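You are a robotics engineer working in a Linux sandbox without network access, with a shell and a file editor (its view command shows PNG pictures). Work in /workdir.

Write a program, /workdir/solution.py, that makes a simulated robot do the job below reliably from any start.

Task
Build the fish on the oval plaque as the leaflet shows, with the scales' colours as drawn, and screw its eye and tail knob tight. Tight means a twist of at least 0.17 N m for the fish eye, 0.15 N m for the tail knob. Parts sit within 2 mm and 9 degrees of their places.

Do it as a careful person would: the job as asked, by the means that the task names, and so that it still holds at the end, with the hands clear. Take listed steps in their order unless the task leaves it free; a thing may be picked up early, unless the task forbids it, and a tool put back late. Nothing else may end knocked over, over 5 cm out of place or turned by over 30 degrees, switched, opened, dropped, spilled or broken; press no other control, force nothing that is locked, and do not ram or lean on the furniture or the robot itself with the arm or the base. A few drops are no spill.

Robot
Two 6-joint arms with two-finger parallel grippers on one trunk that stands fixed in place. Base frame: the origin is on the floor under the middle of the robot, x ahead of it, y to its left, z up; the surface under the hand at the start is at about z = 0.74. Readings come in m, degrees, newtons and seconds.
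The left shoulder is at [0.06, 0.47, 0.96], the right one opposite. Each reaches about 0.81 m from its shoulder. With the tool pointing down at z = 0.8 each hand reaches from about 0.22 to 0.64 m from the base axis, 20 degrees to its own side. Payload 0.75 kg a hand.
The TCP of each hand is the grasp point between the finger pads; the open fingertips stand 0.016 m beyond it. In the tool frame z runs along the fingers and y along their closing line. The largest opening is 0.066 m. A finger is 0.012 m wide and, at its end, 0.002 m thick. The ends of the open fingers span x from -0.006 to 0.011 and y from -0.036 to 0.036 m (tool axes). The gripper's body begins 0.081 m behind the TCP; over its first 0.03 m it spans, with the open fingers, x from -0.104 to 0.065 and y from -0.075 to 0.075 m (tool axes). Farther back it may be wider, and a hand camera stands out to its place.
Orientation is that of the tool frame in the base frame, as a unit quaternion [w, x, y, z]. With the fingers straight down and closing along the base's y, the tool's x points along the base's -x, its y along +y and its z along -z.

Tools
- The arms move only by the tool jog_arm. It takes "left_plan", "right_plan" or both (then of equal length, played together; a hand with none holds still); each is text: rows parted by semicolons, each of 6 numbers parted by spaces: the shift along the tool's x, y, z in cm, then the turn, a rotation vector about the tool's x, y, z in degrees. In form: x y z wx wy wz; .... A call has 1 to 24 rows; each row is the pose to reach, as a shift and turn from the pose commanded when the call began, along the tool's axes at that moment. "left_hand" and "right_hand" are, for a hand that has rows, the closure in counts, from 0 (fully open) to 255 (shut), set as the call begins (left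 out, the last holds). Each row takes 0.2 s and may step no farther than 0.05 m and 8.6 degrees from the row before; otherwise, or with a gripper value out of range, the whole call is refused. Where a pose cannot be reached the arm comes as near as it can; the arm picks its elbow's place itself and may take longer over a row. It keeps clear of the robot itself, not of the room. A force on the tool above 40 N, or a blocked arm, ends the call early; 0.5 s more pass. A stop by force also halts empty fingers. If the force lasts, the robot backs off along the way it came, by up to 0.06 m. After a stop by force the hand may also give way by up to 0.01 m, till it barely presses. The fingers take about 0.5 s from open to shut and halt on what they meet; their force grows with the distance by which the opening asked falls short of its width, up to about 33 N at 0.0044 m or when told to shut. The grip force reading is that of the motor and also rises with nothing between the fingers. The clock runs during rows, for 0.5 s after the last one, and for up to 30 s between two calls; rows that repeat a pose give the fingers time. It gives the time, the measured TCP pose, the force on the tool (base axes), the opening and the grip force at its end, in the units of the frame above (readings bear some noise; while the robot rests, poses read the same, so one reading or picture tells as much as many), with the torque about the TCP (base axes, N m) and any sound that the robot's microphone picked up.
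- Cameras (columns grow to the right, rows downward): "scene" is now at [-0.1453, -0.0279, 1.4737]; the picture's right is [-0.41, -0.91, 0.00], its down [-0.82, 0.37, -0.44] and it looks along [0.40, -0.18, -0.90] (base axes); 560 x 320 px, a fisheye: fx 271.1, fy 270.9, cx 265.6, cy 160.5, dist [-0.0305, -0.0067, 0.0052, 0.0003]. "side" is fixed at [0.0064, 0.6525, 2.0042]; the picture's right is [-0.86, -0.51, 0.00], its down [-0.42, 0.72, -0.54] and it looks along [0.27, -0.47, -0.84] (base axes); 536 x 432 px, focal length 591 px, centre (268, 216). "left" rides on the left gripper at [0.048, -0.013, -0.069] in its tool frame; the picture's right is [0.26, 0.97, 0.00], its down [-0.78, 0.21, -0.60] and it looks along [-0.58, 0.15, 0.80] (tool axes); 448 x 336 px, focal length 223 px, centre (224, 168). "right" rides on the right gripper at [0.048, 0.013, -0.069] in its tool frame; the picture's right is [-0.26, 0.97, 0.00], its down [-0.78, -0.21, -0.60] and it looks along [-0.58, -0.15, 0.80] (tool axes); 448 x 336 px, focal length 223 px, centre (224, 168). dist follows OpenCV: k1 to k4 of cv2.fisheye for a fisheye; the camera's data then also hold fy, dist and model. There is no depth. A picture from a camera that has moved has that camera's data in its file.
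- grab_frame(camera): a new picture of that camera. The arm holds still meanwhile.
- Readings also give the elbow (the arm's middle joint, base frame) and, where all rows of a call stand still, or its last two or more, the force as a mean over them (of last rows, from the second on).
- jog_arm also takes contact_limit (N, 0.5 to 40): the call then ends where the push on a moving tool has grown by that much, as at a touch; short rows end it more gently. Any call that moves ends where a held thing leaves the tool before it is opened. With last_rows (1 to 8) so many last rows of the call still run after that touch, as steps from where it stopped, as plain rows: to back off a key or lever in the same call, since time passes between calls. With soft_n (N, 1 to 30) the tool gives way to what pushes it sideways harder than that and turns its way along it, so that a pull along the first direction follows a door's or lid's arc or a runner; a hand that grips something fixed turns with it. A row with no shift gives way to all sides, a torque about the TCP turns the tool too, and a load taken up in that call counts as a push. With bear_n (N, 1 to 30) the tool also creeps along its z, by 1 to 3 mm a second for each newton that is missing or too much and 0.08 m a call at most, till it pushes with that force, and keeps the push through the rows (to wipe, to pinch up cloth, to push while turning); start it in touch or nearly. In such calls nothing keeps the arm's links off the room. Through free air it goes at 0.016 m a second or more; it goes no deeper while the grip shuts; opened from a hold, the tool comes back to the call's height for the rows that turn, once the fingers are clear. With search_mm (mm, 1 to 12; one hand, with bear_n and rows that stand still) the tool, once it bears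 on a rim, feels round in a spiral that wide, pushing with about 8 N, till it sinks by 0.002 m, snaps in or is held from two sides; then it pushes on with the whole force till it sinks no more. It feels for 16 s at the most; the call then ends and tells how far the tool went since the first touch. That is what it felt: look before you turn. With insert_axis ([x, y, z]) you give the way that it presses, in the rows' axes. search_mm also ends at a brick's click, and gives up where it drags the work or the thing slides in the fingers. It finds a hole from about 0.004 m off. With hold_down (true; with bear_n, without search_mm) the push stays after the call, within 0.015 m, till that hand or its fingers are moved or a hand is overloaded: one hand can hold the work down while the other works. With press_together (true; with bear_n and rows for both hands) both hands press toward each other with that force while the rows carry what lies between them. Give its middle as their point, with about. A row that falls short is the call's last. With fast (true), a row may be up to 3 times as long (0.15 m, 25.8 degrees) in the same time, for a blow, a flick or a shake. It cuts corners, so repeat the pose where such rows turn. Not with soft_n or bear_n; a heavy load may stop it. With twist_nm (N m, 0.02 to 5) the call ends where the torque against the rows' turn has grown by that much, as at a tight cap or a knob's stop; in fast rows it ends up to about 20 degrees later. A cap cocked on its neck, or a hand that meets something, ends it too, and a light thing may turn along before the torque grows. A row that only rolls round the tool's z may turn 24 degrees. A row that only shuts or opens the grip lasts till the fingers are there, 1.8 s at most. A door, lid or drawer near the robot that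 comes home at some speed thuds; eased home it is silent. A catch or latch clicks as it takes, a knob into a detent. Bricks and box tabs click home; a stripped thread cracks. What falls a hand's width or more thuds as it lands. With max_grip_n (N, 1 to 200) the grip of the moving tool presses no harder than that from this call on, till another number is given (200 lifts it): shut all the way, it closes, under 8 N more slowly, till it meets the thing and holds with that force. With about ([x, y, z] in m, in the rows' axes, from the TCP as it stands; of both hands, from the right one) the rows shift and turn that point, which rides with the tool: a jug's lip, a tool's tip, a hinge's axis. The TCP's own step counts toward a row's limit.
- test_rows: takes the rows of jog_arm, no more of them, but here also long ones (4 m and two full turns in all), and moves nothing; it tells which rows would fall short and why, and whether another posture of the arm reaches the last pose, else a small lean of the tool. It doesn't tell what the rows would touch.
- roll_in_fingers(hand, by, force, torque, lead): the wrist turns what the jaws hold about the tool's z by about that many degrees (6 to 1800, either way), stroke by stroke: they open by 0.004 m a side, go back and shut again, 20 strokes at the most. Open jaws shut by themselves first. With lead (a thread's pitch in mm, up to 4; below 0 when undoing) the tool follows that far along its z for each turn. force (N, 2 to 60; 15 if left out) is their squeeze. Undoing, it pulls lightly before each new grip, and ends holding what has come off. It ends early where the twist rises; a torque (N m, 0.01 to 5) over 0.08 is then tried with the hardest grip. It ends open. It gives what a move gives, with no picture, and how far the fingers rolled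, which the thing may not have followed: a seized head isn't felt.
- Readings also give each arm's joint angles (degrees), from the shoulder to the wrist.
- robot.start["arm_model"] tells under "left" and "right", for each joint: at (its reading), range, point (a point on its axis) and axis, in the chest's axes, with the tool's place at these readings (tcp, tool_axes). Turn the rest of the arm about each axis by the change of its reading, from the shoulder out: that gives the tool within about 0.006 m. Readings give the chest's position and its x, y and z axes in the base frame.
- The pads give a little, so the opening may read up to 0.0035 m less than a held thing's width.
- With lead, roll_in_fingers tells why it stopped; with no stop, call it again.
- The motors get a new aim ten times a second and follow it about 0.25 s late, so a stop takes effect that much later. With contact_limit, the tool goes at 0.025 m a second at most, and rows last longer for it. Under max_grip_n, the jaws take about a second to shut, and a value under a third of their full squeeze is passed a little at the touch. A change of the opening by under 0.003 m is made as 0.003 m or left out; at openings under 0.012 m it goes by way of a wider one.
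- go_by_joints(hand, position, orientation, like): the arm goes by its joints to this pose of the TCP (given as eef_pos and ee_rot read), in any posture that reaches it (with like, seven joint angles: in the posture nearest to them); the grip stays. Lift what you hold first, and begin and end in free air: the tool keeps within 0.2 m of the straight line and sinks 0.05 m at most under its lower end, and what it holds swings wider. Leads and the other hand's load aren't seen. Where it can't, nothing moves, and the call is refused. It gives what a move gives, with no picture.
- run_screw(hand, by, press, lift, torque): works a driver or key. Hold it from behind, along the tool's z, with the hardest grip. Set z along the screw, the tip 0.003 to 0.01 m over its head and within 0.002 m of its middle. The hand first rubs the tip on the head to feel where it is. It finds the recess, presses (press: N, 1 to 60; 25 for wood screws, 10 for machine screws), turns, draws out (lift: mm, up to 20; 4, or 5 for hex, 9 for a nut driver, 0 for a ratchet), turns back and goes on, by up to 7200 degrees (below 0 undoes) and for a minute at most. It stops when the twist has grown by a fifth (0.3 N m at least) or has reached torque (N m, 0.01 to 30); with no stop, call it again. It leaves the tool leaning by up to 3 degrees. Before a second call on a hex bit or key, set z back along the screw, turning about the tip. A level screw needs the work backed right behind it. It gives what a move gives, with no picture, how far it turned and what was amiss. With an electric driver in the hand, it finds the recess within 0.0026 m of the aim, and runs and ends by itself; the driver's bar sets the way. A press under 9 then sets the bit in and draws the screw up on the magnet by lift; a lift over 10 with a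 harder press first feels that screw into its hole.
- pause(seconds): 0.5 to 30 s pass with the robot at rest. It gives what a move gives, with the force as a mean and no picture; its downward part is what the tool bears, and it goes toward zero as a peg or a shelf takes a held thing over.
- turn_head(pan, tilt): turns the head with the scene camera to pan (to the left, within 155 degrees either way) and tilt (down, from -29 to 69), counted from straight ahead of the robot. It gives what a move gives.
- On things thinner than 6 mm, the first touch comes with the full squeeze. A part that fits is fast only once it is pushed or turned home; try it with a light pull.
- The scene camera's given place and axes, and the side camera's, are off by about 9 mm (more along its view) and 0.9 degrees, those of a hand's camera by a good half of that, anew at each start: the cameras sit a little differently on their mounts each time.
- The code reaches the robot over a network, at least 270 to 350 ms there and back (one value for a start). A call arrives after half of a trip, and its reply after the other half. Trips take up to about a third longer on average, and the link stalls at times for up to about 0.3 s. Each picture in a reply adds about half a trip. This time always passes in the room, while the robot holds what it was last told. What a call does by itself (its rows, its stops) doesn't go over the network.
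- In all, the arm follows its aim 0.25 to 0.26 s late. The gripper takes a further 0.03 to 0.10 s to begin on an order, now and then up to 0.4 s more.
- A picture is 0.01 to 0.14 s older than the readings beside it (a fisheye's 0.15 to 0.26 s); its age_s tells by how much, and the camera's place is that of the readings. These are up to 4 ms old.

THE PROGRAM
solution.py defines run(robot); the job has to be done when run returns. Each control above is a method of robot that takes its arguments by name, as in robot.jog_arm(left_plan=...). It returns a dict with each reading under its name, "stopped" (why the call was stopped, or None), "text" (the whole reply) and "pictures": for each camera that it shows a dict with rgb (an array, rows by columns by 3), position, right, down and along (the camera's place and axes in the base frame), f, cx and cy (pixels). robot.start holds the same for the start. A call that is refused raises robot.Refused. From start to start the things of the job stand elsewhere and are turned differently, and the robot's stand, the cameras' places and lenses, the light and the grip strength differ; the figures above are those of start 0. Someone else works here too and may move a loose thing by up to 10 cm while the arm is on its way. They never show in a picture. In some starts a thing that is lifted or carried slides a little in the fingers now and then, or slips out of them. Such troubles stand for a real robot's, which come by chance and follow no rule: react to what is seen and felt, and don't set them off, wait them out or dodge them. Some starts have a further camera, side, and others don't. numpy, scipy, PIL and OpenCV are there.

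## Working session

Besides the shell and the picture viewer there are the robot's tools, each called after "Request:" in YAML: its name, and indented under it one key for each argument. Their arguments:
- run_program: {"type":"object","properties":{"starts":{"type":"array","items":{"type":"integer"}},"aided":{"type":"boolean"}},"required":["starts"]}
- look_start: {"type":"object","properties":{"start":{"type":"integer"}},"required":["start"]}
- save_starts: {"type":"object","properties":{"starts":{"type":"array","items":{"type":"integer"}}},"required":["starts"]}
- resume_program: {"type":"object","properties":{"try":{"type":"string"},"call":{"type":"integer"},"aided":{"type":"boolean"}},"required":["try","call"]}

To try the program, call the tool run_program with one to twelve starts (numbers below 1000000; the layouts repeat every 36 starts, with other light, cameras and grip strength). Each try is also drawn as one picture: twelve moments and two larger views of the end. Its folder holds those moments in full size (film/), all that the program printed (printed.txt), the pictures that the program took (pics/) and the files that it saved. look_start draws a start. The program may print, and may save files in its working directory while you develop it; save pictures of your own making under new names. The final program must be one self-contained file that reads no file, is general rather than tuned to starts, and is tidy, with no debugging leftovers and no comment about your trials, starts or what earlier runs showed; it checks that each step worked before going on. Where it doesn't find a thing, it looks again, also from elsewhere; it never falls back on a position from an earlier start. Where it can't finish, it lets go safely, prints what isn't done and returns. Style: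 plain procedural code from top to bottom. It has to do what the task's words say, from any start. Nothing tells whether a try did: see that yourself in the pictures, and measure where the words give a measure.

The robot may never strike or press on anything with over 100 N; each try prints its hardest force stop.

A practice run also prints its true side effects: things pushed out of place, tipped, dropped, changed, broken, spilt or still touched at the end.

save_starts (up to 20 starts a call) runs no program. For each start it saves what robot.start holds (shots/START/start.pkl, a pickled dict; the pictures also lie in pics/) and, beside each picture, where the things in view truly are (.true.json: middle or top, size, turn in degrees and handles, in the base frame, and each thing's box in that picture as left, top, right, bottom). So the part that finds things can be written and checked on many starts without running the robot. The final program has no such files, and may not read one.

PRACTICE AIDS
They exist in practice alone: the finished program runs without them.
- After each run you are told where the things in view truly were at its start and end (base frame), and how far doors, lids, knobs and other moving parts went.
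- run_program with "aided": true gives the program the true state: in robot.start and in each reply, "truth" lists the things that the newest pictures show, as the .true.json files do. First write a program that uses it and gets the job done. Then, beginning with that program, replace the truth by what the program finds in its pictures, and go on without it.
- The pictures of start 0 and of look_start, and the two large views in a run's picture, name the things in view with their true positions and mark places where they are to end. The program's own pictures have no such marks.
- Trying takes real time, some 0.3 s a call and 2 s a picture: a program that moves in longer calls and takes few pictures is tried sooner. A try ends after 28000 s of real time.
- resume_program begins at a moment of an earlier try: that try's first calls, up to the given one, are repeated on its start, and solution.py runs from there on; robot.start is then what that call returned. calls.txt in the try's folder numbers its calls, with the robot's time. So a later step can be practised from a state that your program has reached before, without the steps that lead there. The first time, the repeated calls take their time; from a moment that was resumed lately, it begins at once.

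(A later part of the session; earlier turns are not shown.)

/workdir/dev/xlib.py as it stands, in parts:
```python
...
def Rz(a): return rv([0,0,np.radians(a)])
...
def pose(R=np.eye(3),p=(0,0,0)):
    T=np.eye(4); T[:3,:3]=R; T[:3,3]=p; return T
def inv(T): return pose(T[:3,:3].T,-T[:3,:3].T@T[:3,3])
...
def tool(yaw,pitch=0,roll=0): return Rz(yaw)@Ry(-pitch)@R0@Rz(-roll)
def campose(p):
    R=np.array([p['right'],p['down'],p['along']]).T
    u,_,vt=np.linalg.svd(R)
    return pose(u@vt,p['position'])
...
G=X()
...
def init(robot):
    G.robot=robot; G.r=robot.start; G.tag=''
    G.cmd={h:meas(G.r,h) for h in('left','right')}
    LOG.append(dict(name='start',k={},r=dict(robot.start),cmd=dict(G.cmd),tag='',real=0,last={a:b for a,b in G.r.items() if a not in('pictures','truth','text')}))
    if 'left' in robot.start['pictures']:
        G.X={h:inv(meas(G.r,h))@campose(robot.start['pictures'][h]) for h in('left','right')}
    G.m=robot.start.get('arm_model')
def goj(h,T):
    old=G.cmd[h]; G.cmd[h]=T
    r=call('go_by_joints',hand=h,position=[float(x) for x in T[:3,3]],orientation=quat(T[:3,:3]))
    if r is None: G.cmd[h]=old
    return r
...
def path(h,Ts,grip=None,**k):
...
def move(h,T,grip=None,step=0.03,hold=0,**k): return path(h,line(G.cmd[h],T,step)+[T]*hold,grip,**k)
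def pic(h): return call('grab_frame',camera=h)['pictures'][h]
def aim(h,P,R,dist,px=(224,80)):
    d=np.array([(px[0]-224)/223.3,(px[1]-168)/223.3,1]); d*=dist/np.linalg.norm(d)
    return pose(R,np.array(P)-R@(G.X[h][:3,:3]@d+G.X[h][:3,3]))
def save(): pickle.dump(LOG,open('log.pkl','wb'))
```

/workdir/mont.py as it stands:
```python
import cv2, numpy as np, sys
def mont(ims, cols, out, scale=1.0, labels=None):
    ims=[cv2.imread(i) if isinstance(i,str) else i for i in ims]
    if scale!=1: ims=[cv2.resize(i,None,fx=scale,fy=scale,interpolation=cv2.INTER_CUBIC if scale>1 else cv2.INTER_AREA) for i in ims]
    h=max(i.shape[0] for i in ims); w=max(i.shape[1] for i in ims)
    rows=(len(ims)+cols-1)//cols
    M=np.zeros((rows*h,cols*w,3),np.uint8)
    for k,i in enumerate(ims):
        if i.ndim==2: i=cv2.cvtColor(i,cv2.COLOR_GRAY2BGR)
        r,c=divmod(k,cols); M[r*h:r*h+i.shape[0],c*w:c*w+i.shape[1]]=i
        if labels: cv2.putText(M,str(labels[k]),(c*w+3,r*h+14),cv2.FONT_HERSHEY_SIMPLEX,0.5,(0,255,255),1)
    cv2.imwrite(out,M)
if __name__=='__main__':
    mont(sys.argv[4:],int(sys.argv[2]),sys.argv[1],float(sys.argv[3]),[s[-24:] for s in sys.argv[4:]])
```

View /workdir/v/a.png

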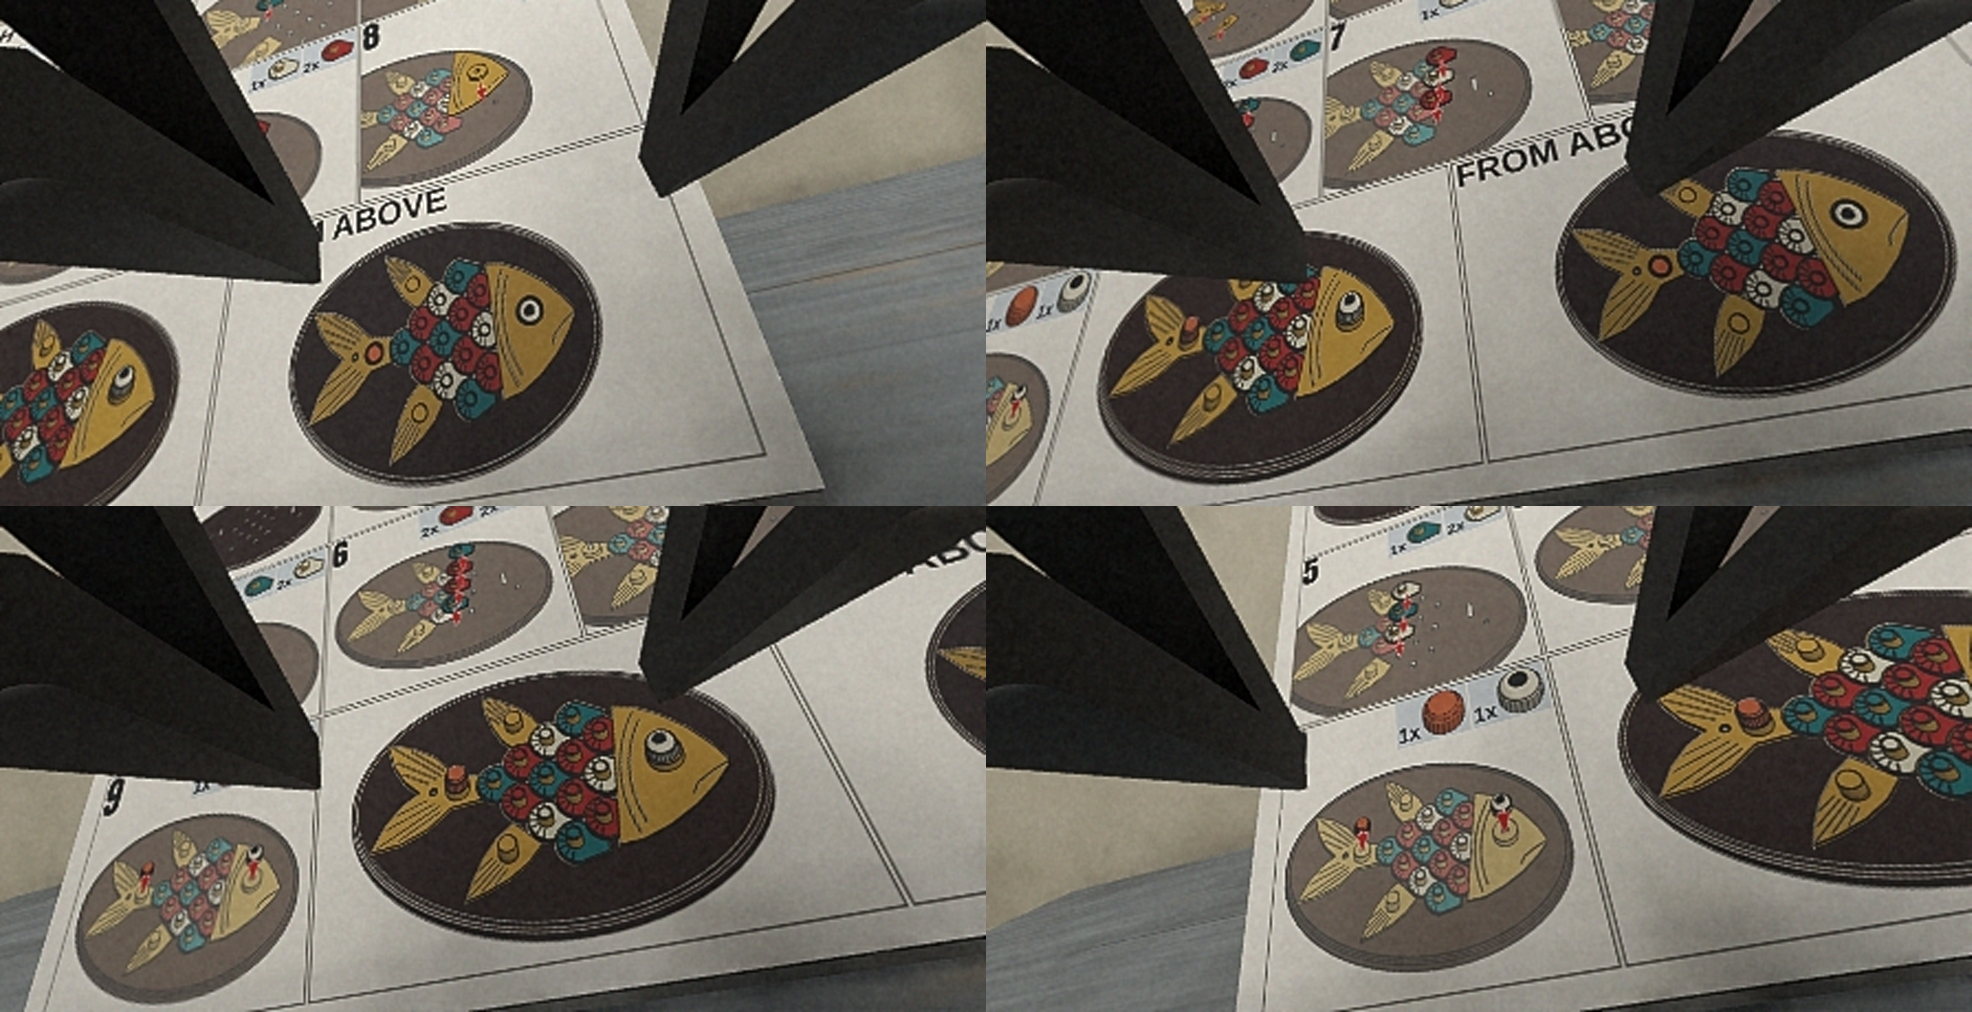

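View /workdir/v/b.png

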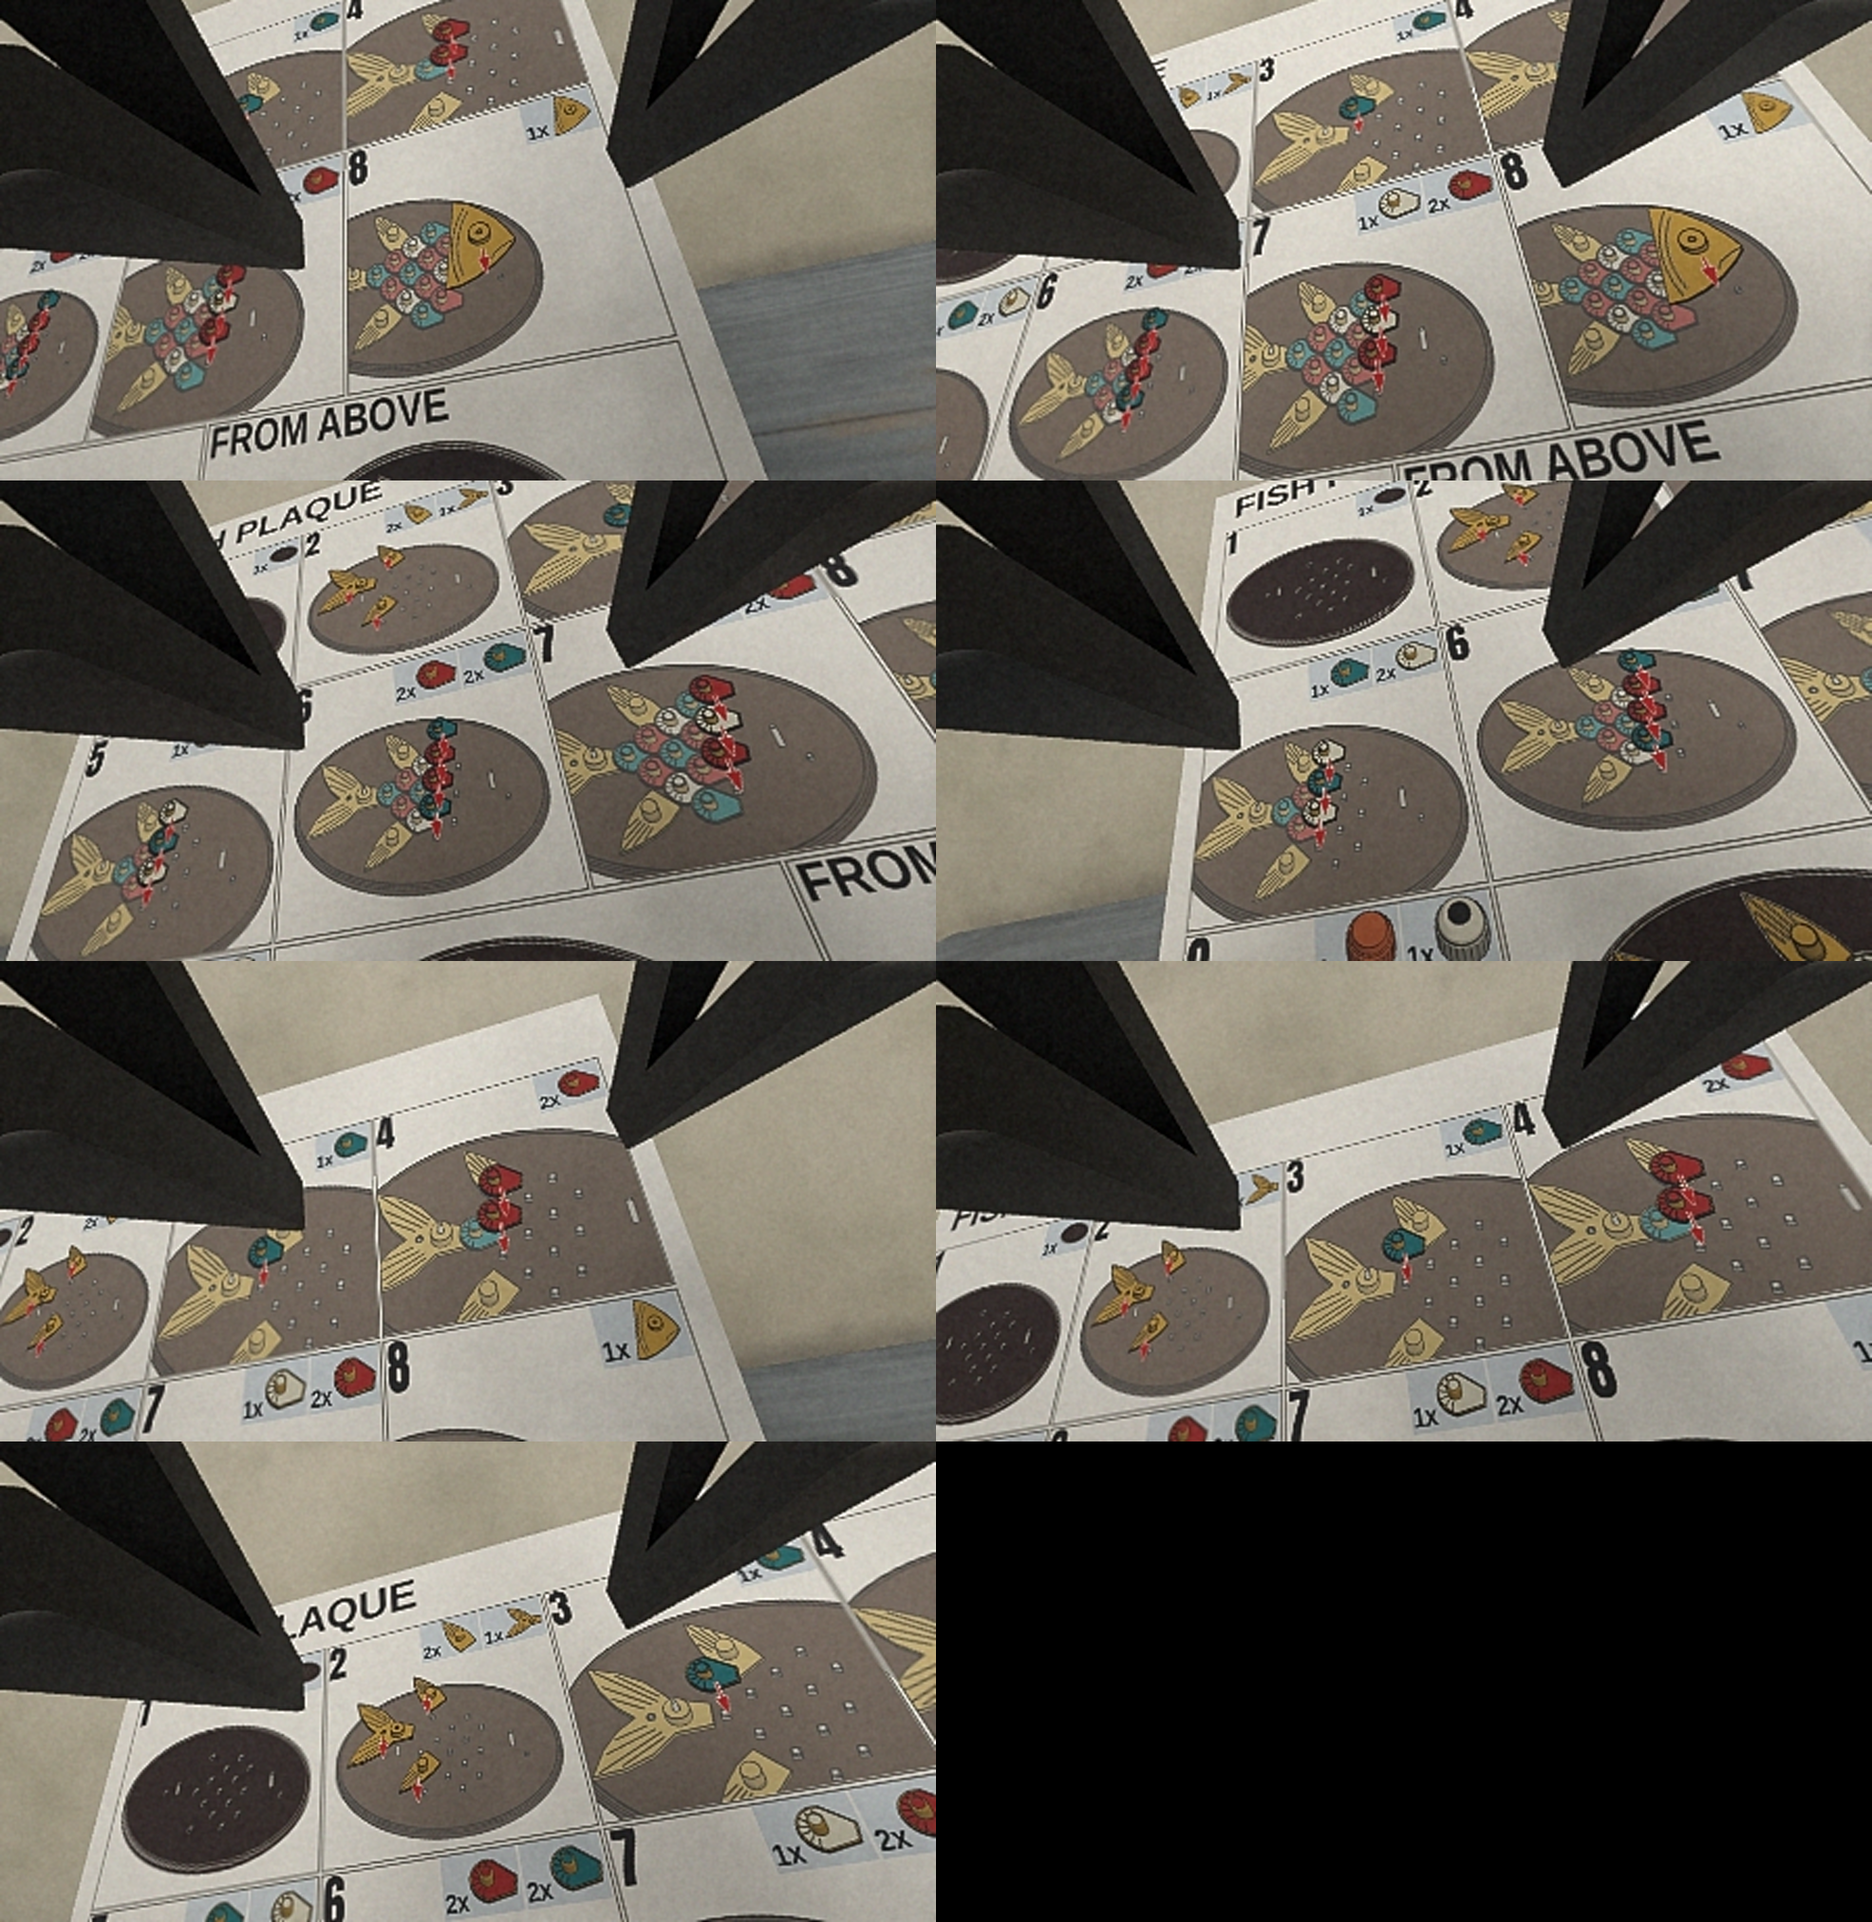

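View /workdir/v/c.png

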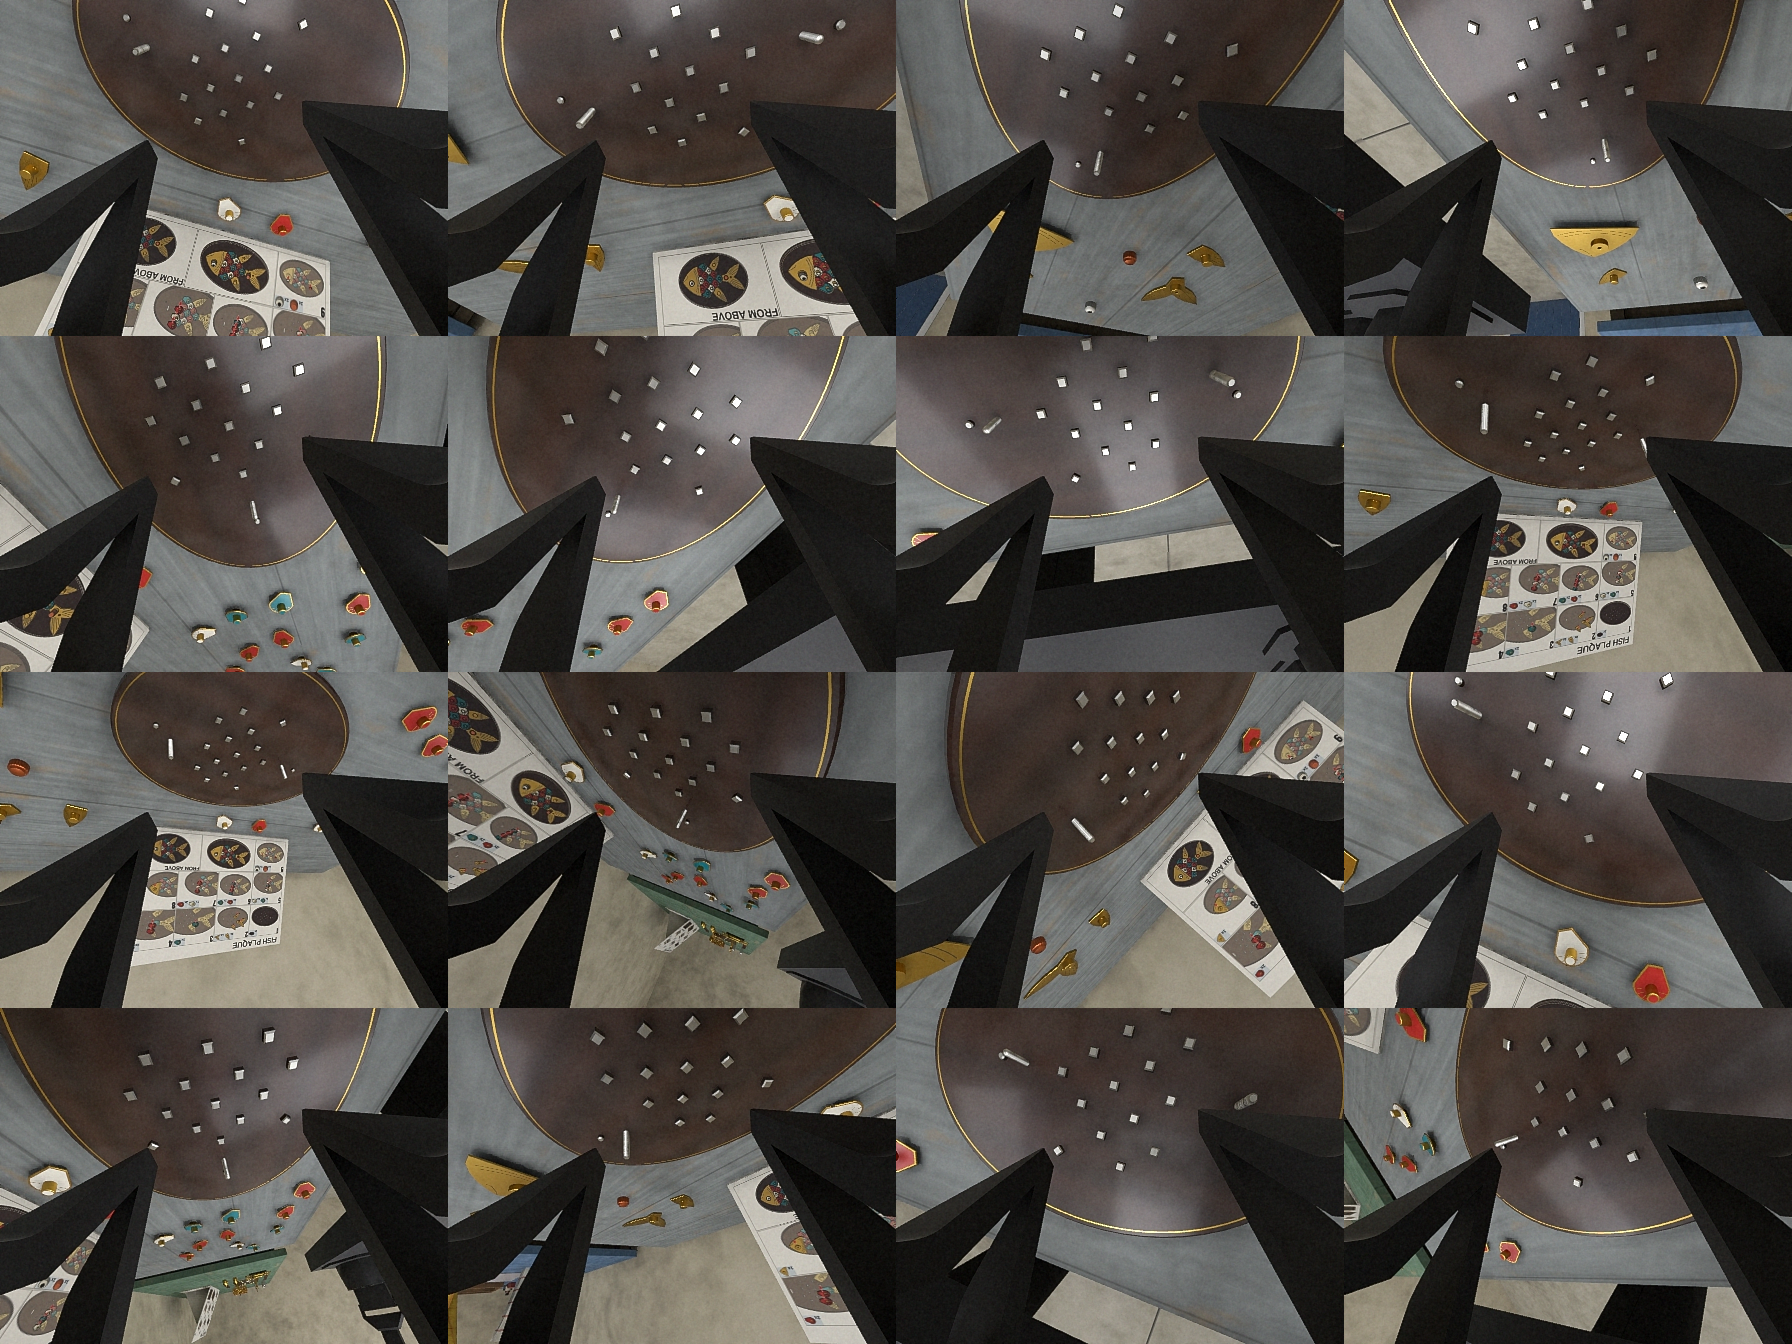

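```bash
cd /workdir; cat > dev/t2.py <<'E'
import sys; sys.path.insert(0,'/workdir/dev')
from xlib import *
d=pickle.load(open('shots/0/start.pkl','rb'))
p=d['pictures']['scene']; C=campose(p)
K=np.array([[p['f'],0,p['cx']],[0,p['fy'],p['cy']],[0,0,1]])
for n,uv in dict(head=(321,91),knob=(297,61),eye=(344,48),fin=(356,79),fin2=(274,48),tail=(303,38)).items():
    x=cv2.fisheye.undistortPoints(np.array([[uv]],float),K,p['dist'])[0,0]; r=C[:3,:3]@np.r_[x,1]
    print(n,C[:3,3]+r*(0.75-C[2,3])/r[2])
E
python3 dev/t2.py; python3 - <<'E'
import cv2
from mont import mont
a=cv2.imread('runs/004_start0/pics/017_right.png')
mont([a[35:150,130:310],a[150:265,170:350]],1,'v/a.png',7)
E
```

```text
head [ 0.34880098 -0.46727737  0.75      ]
knob [ 0.52115296 -0.46236411  0.75      ]
eye [ 0.52681365 -0.69615842  0.75      ]
fin [ 0.35294531 -0.63194383  0.75      ]
fin2 [ 0.6286888  -0.41440201  0.75      ]
tail [ 0.64524564 -0.56002242  0.75      ]
```

View /workdir/v/a.png

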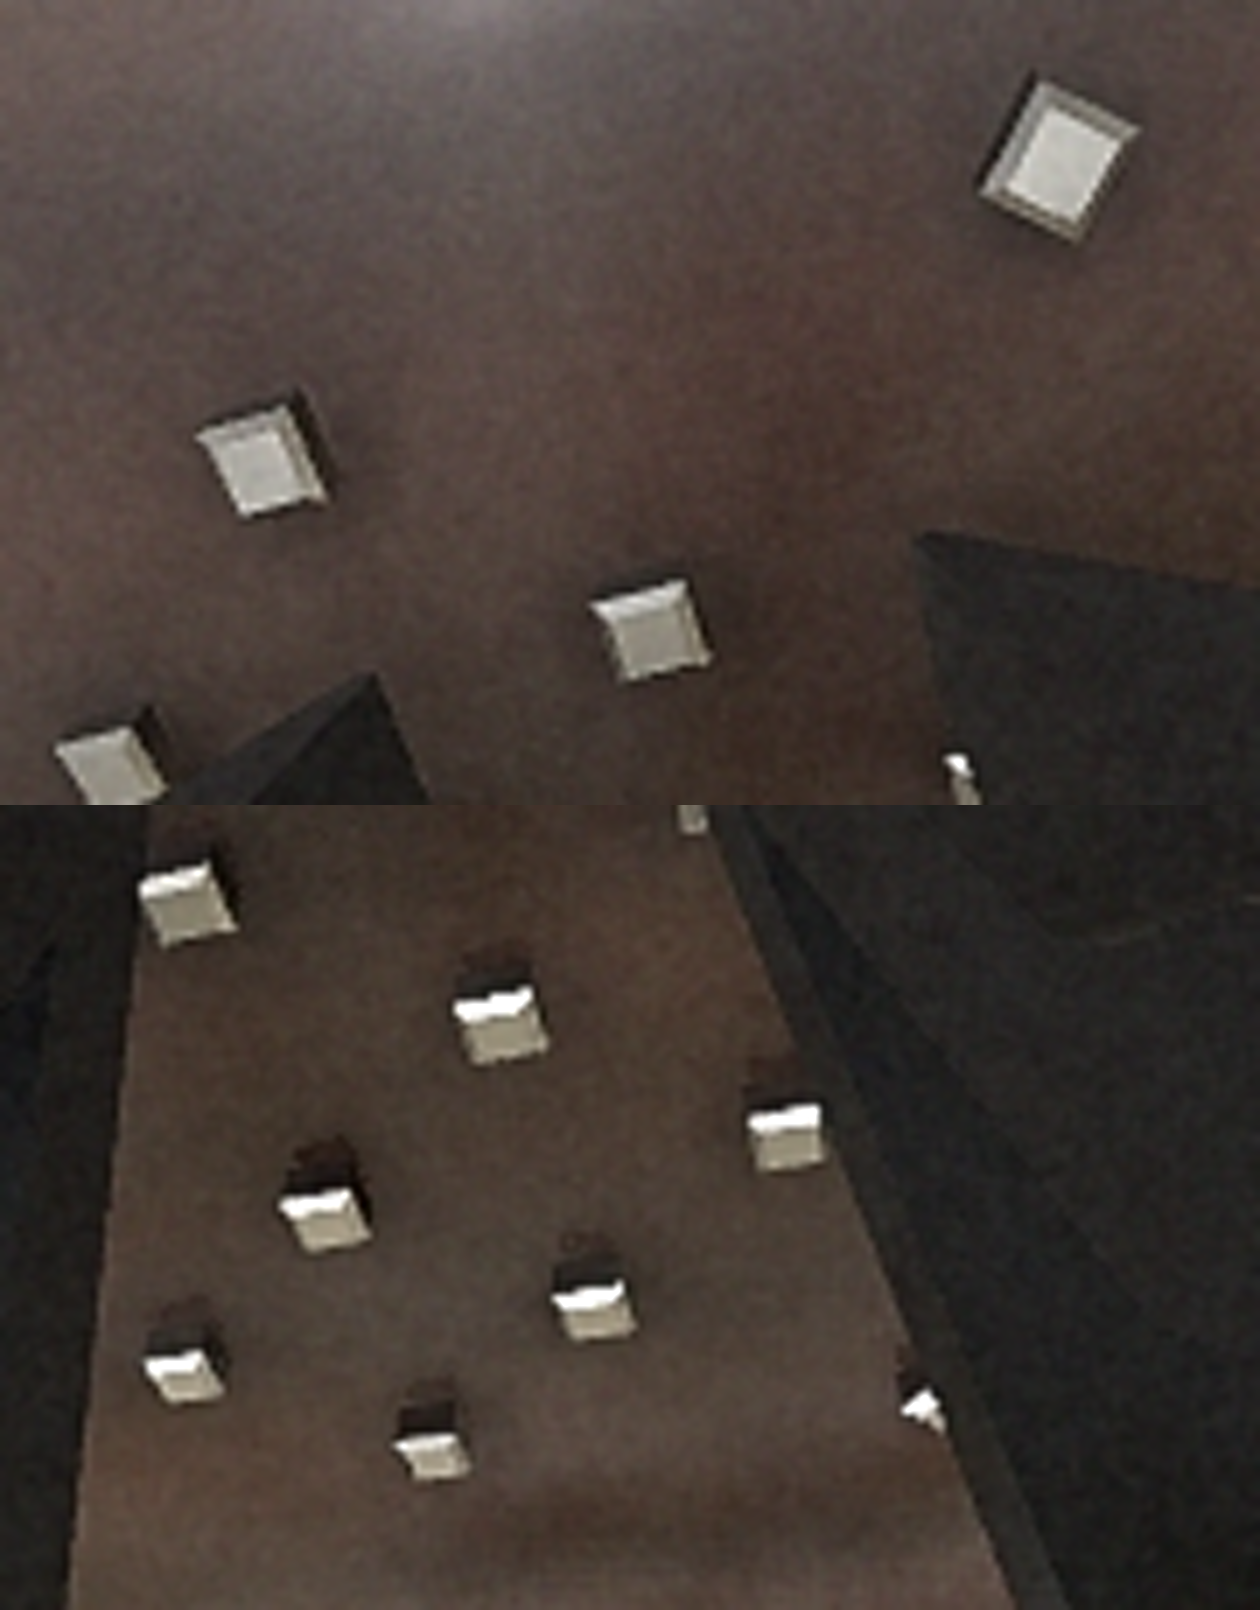

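```bash
cd /workdir; cat > dev/e2.py <<'E'
def run(robot):
    init(robot)
    for h,name,P,d0 in[('right','head',[0.35,-0.465,0.75],0.19),('right','knob',[0.525,-0.46,0.75],0.13),('right','eye',[0.525,-0.69,0.75],0.13),('right','fin',[0.342,-0.626,0.75],0.14),('right','tail',[0.645,-0.545,0.75],0.17),('left','teal',[0.37,0.398,0.75],0.125),('left','red',[0.3,0.142,0.75],0.125)]:
        G.tag=name
        sy=0.47 if h=='left' else -0.47
        a=np.degrees(np.arctan2(P[1]-sy,P[0]-0.06))
        goj(h,pose(tool(a,10),[P[0]-0.02,P[1],0.9]))
        for dy,pitch,roll,dd in[(0,10,0,0),(0,10,70,0),(0,10,140,0),(0,10,-70,0),(0,10,-140,0),(0,45,0,0.03),(0,60,175,0.03),(60,40,0,0.03),(-60,40,0,0.03),(0,-15,0,0.01)]:
            T=aim(h,P,tool(a+dy,pitch,roll),d0+dd,(224,75))
            if pitch>50: T=aim(h,P,tool(a+dy,pitch,0),d0+0.04,(224,60))
            T[2,3]=max(T[2,3],0.805)
            if goj(h,T): pic(h)
        goj(h,pose(tool(a,10),[P[0]-0.02,P[1],0.9]))
    G.tag='fingers'
    for h in('left','right'):
        goj(h,pose(tool(0,0),[0.5,0.05 if h=='left' else -0.57,0.82]) if h=='right' else pose(tool(0,0),[0.52,0.42,0.82]))
        for g in(0,64,128,192,255):
            move(h,G.cmd[h],g,hold=2); pic(h)
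    save()
E
cat dev/xlib.py dev/e2.py > solution.py
```

```text
(no output)
```

Request:
run_program:
  starts: [0]
  aided: true

```text
start 0: the program ran to its end; ended at 241 s after 170 calls; force stops 0; side effects: none; picture: runs/006_start0/film.png
truly, at the start (base frame, m): oval plaque middle [0.405, -0.175, 0.764], turned -92.0 degrees; fish tail middle [0.645, -0.545, 0.748], turned 109.0 degrees; fish fin middle [0.64, -0.416, 0.749], turned -16.0 degrees; fish fin middle [0.342, -0.626, 0.749], turned -139.0 degrees; teal fish scale middle [0.307, 0.259, 0.75], turned 129.0 degrees; red fish scale middle [0.505, 0.243, 0.75], turned -140.0 degrees; red fish scale middle [0.56, 0.321, 0.75], turned -23.0 degrees; white fish scale middle [0.593, -0.124, 0.75], turned -141.0 degrees; teal fish scale middle [0.492, 0.111, 0.75], turned 59.0 degrees; white fish scale middle [0.563, 0.144, 0.75], turned 166.0 degrees; teal fish scale middle [0.37, 0.398, 0.75], turned -22.0 degrees; red fish scale middle [0.3, 0.142, 0.75], turned -115.0 degrees; red fish scale middle [0.434, 0.209, 0.75], turned -85.0 degrees; teal fish scale middle [0.414, 0.097, 0.75], turned -119.0 degrees; red fish scale middle [0.592, -0.03, 0.75], turned -164.0 degrees; white fish scale middle [0.417, 0.327, 0.75], turned 22.0 degrees
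truly, at the end (base frame, m): oval plaque middle [0.405, -0.175, 0.764], turned -92.0 degrees; fish tail middle [0.661, -0.627, 0.748], turned 110.0 degrees; fish fin middle [0.64, -0.416, 0.749], turned -16.0 degrees; fish fin middle [0.342, -0.626, 0.749], turned -139.0 degrees; teal fish scale middle [0.307, 0.259, 0.75], turned 129.0 degrees; red fish scale middle [0.505, 0.243, 0.75], turned -140.0 degrees; red fish scale middle [0.56, 0.321, 0.75], turned -23.0 degrees; white fish scale middle [0.593, -0.124, 0.75], turned -141.0 degrees; teal fish scale middle [0.492, 0.111, 0.75], turned 59.0 degrees; white fish scale middle [0.563, 0.144, 0.75], turned 166.0 degrees; teal fish scale middle [0.37, 0.398, 0.75], turned -22.0 degrees; red fish scale middle [0.3, 0.142, 0.75], turned -115.0 degrees; red fish scale middle [0.434, 0.209, 0.75], turned -85.0 degrees; teal fish scale middle [0.414, 0.097, 0.75], turned -119.0 degrees; red fish scale middle [0.592, -0.03, 0.75], turned -164.0 degrees; white fish scale middle [0.417, 0.327, 0.75], turned 22.0 degrees
REFUSED go_by_joints {'hand': 'right', 'position': [0.24419887142452962, -0.46511959461168095, 0.848736181800538], 'orientation': [0.3826692154640177, -0.00796359106318944, 0.9238452098759035, 0.0032986274235662417]} it found no way there; nothing moved
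REFUSED go_by_joints {'hand': 'right', 'position': [0.216382423017228, -0.46820187295965354, 0.8326906462979641], 'orientation': [0.49998142472358376, -0.00746490416053083, 0.8659932304619212, 0.0043098644265572306]} it found no way there; nothing moved
REFUSED go_by_joints {'hand': 'right', 'position': [0.2646094993698242, -0.5870348609038136, 0.8160134490149316], 'orientation': [0.48412731311321267, 0.21647686734000912, 0.8385331036438909, -0.12498297763208115]} it found no way there; nothing moved
REFUSED go_by_joints {'hand': 'right', 'position': [0.6762712436706514, -0.5498488833178041, 0.8510753159839645], 'orientation': [-0.13026100899168322, 0.06316653595963798, 0.9894305947763057, 0.008316032223030392]} it found no way there; nothing moved
REFUSED go_by_joints {'hand': 'left', 'position': [0.30109850054186016, 0.4184833429370782, 0.8120520401866179], 'orientation': [0.49674848708768976, 0.09860436972200373, 0.8603936182188513, -0.05692925940227223]} it found no way there; nothing moved
REFUSED go_by_joints {'hand': 'left', 'position': [0.2611535035632193, 0.20248085383032538, 0.8120520401866179], 'orientation': [0.4458853544332075, 0.391865732242459, 0.7722960882291724, -0.22624378599637346]} it found no way there; nothing moved
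```

```bash
cd /workdir; python3 - <<'E'
import pickle,cv2,glob
from mont import mont
L=pickle.load(open(sorted(glob.glob('runs/*'))[-1]+'/log.pkl','rb'))
ims=[];lab=[]
for i,e in enumerate(L):
    if e['name']=='grab_frame' and e['tag']!='fingers':
        p=list(e['r']['pictures'].values())[0]; ims.append(p['rgb'][:170,120:330,::-1].copy()); lab.append(e['tag']+str(i))
mont(ims,9,'v/a.png',1,lab)
E
```

```text
(no output)
```

View /workdir/v/a.png

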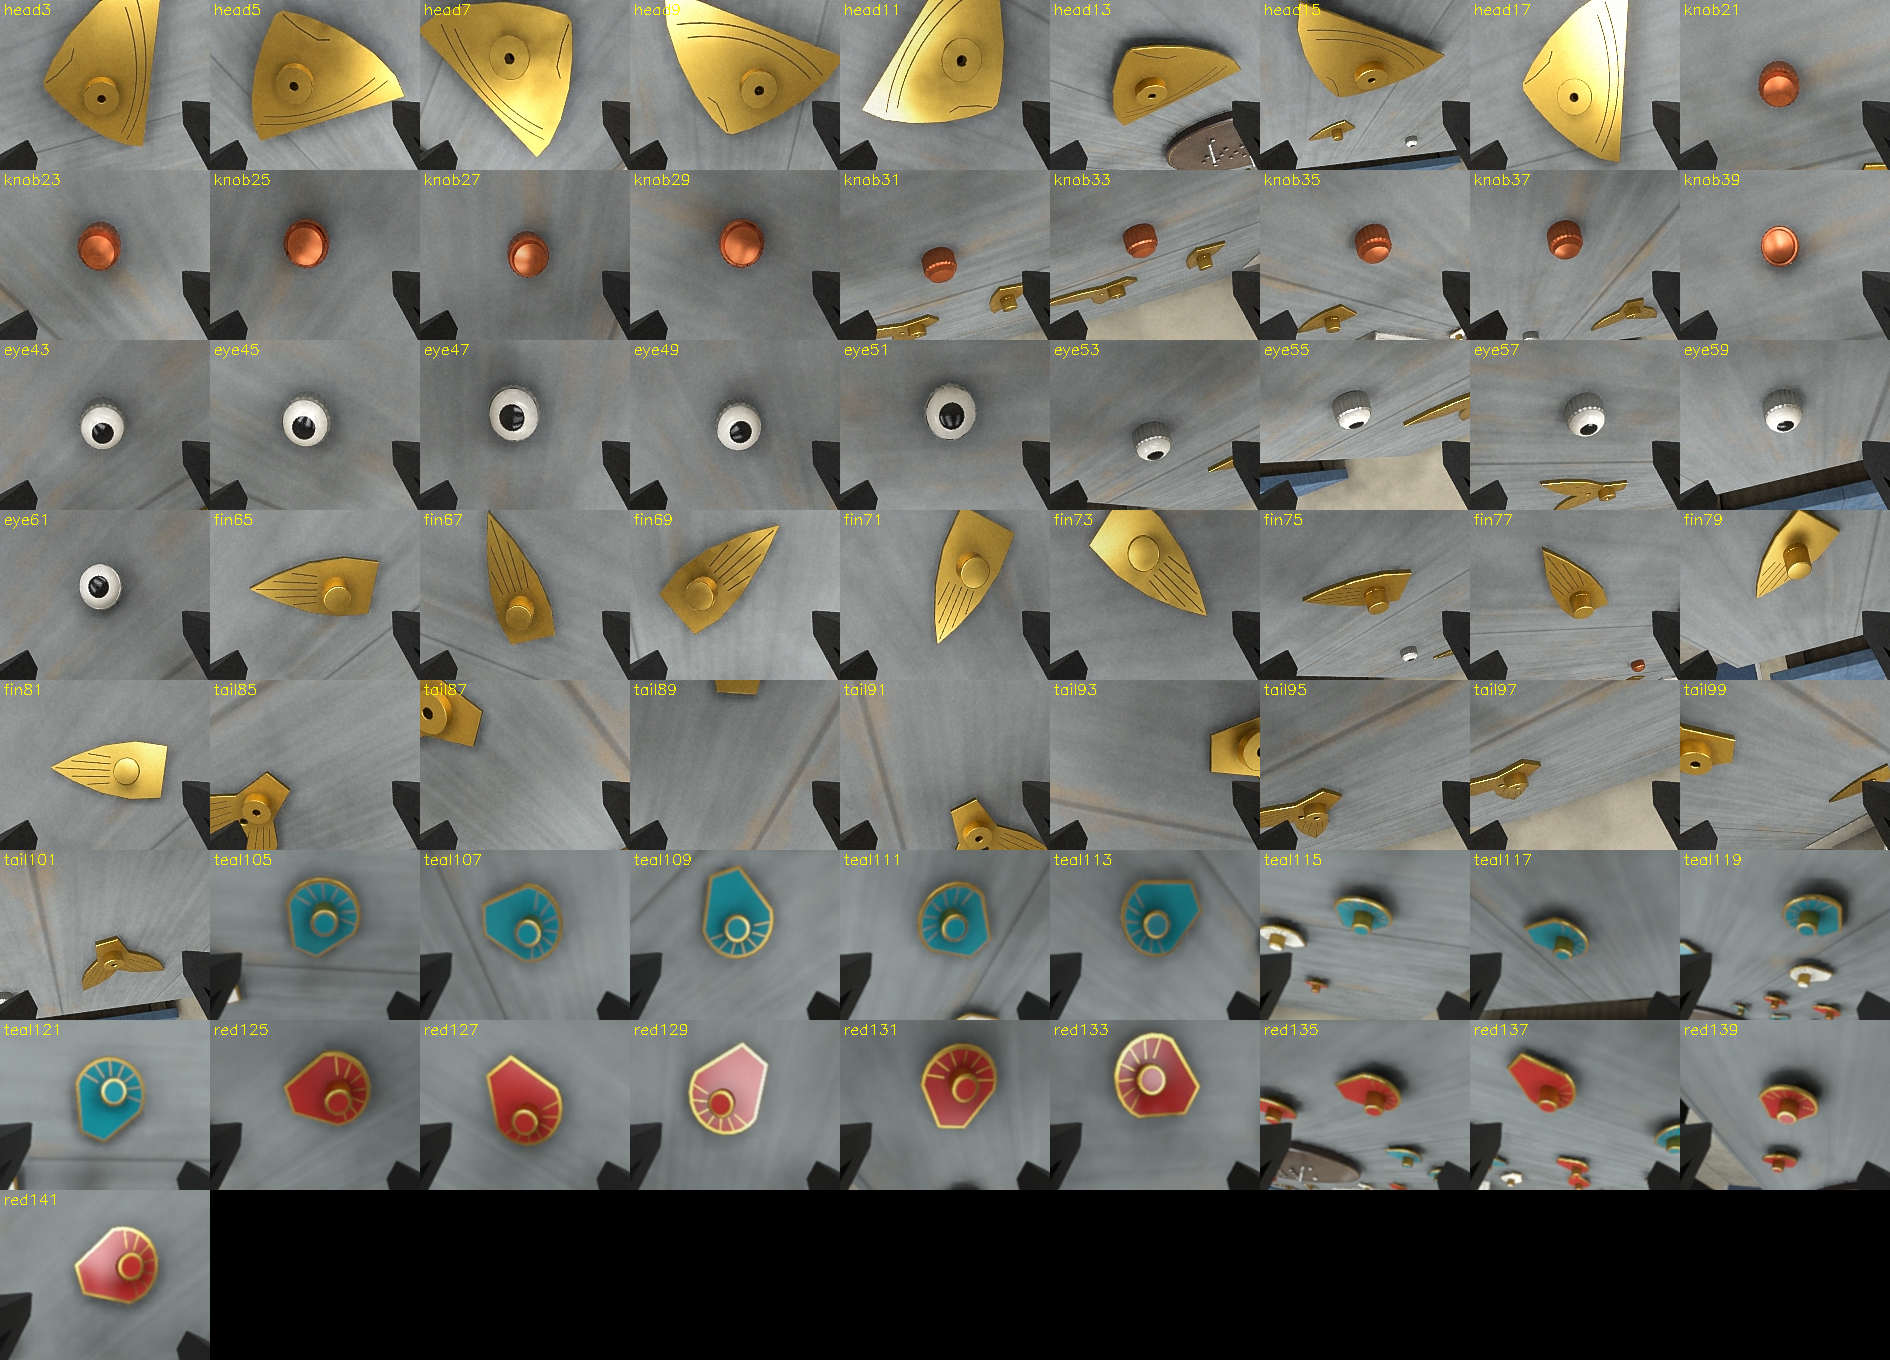

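```bash
cd /workdir; cat > dev/t3.py <<'E'
import sys; sys.path.insert(0,'/workdir/dev'); sys.path.insert(0,'/workdir')
from xlib import *
from mont import mont
def rect(p,C,O,z,ext,res):
    # O: pose of the object frame; returns top view
    xs=np.arange(-ext[0],ext[0],res); ys=np.arange(ext[1],-ext[1],-res)
    X,Y=np.meshgrid(xs,ys); P=np.stack([X,Y,np.full_like(X,z)],-1)
    T=inv(C)@O; Q=P@T[:3,:3].T+T[:3,3]
    u=p['f']*Q[...,0]/Q[...,2]+p['cx']-.5; v=p['f']*Q[...,1]/Q[...,2]+p['cy']-.5
    return cv2.remap(p['rgb'][...,::-1],u.astype('f4'),v.astype('f4'),cv2.INTER_CUBIC)
if __name__=='__main__':
    L=pickle.load(open('runs/005_start0/log.pkl','rb'))
    ps=[e['r']['pictures']['right'] for e in L if e['name']=='grab_frame' and e['tag']=='plaque']
    O=pose(Rz(-92),[0.405,-0.175,0.74])
    ims=[rect(p,campose(p),O,0.02,(0.2,0.14),0.0005) for p in ps]
    for im in ims: cv2.drawMarker(im,(400,280),(0,255,0))
    mont([ims[i] for i in(0,1,3,4)],2,'v/a.png')
E
python3 dev/t3.py
```

```text
(no output)
```

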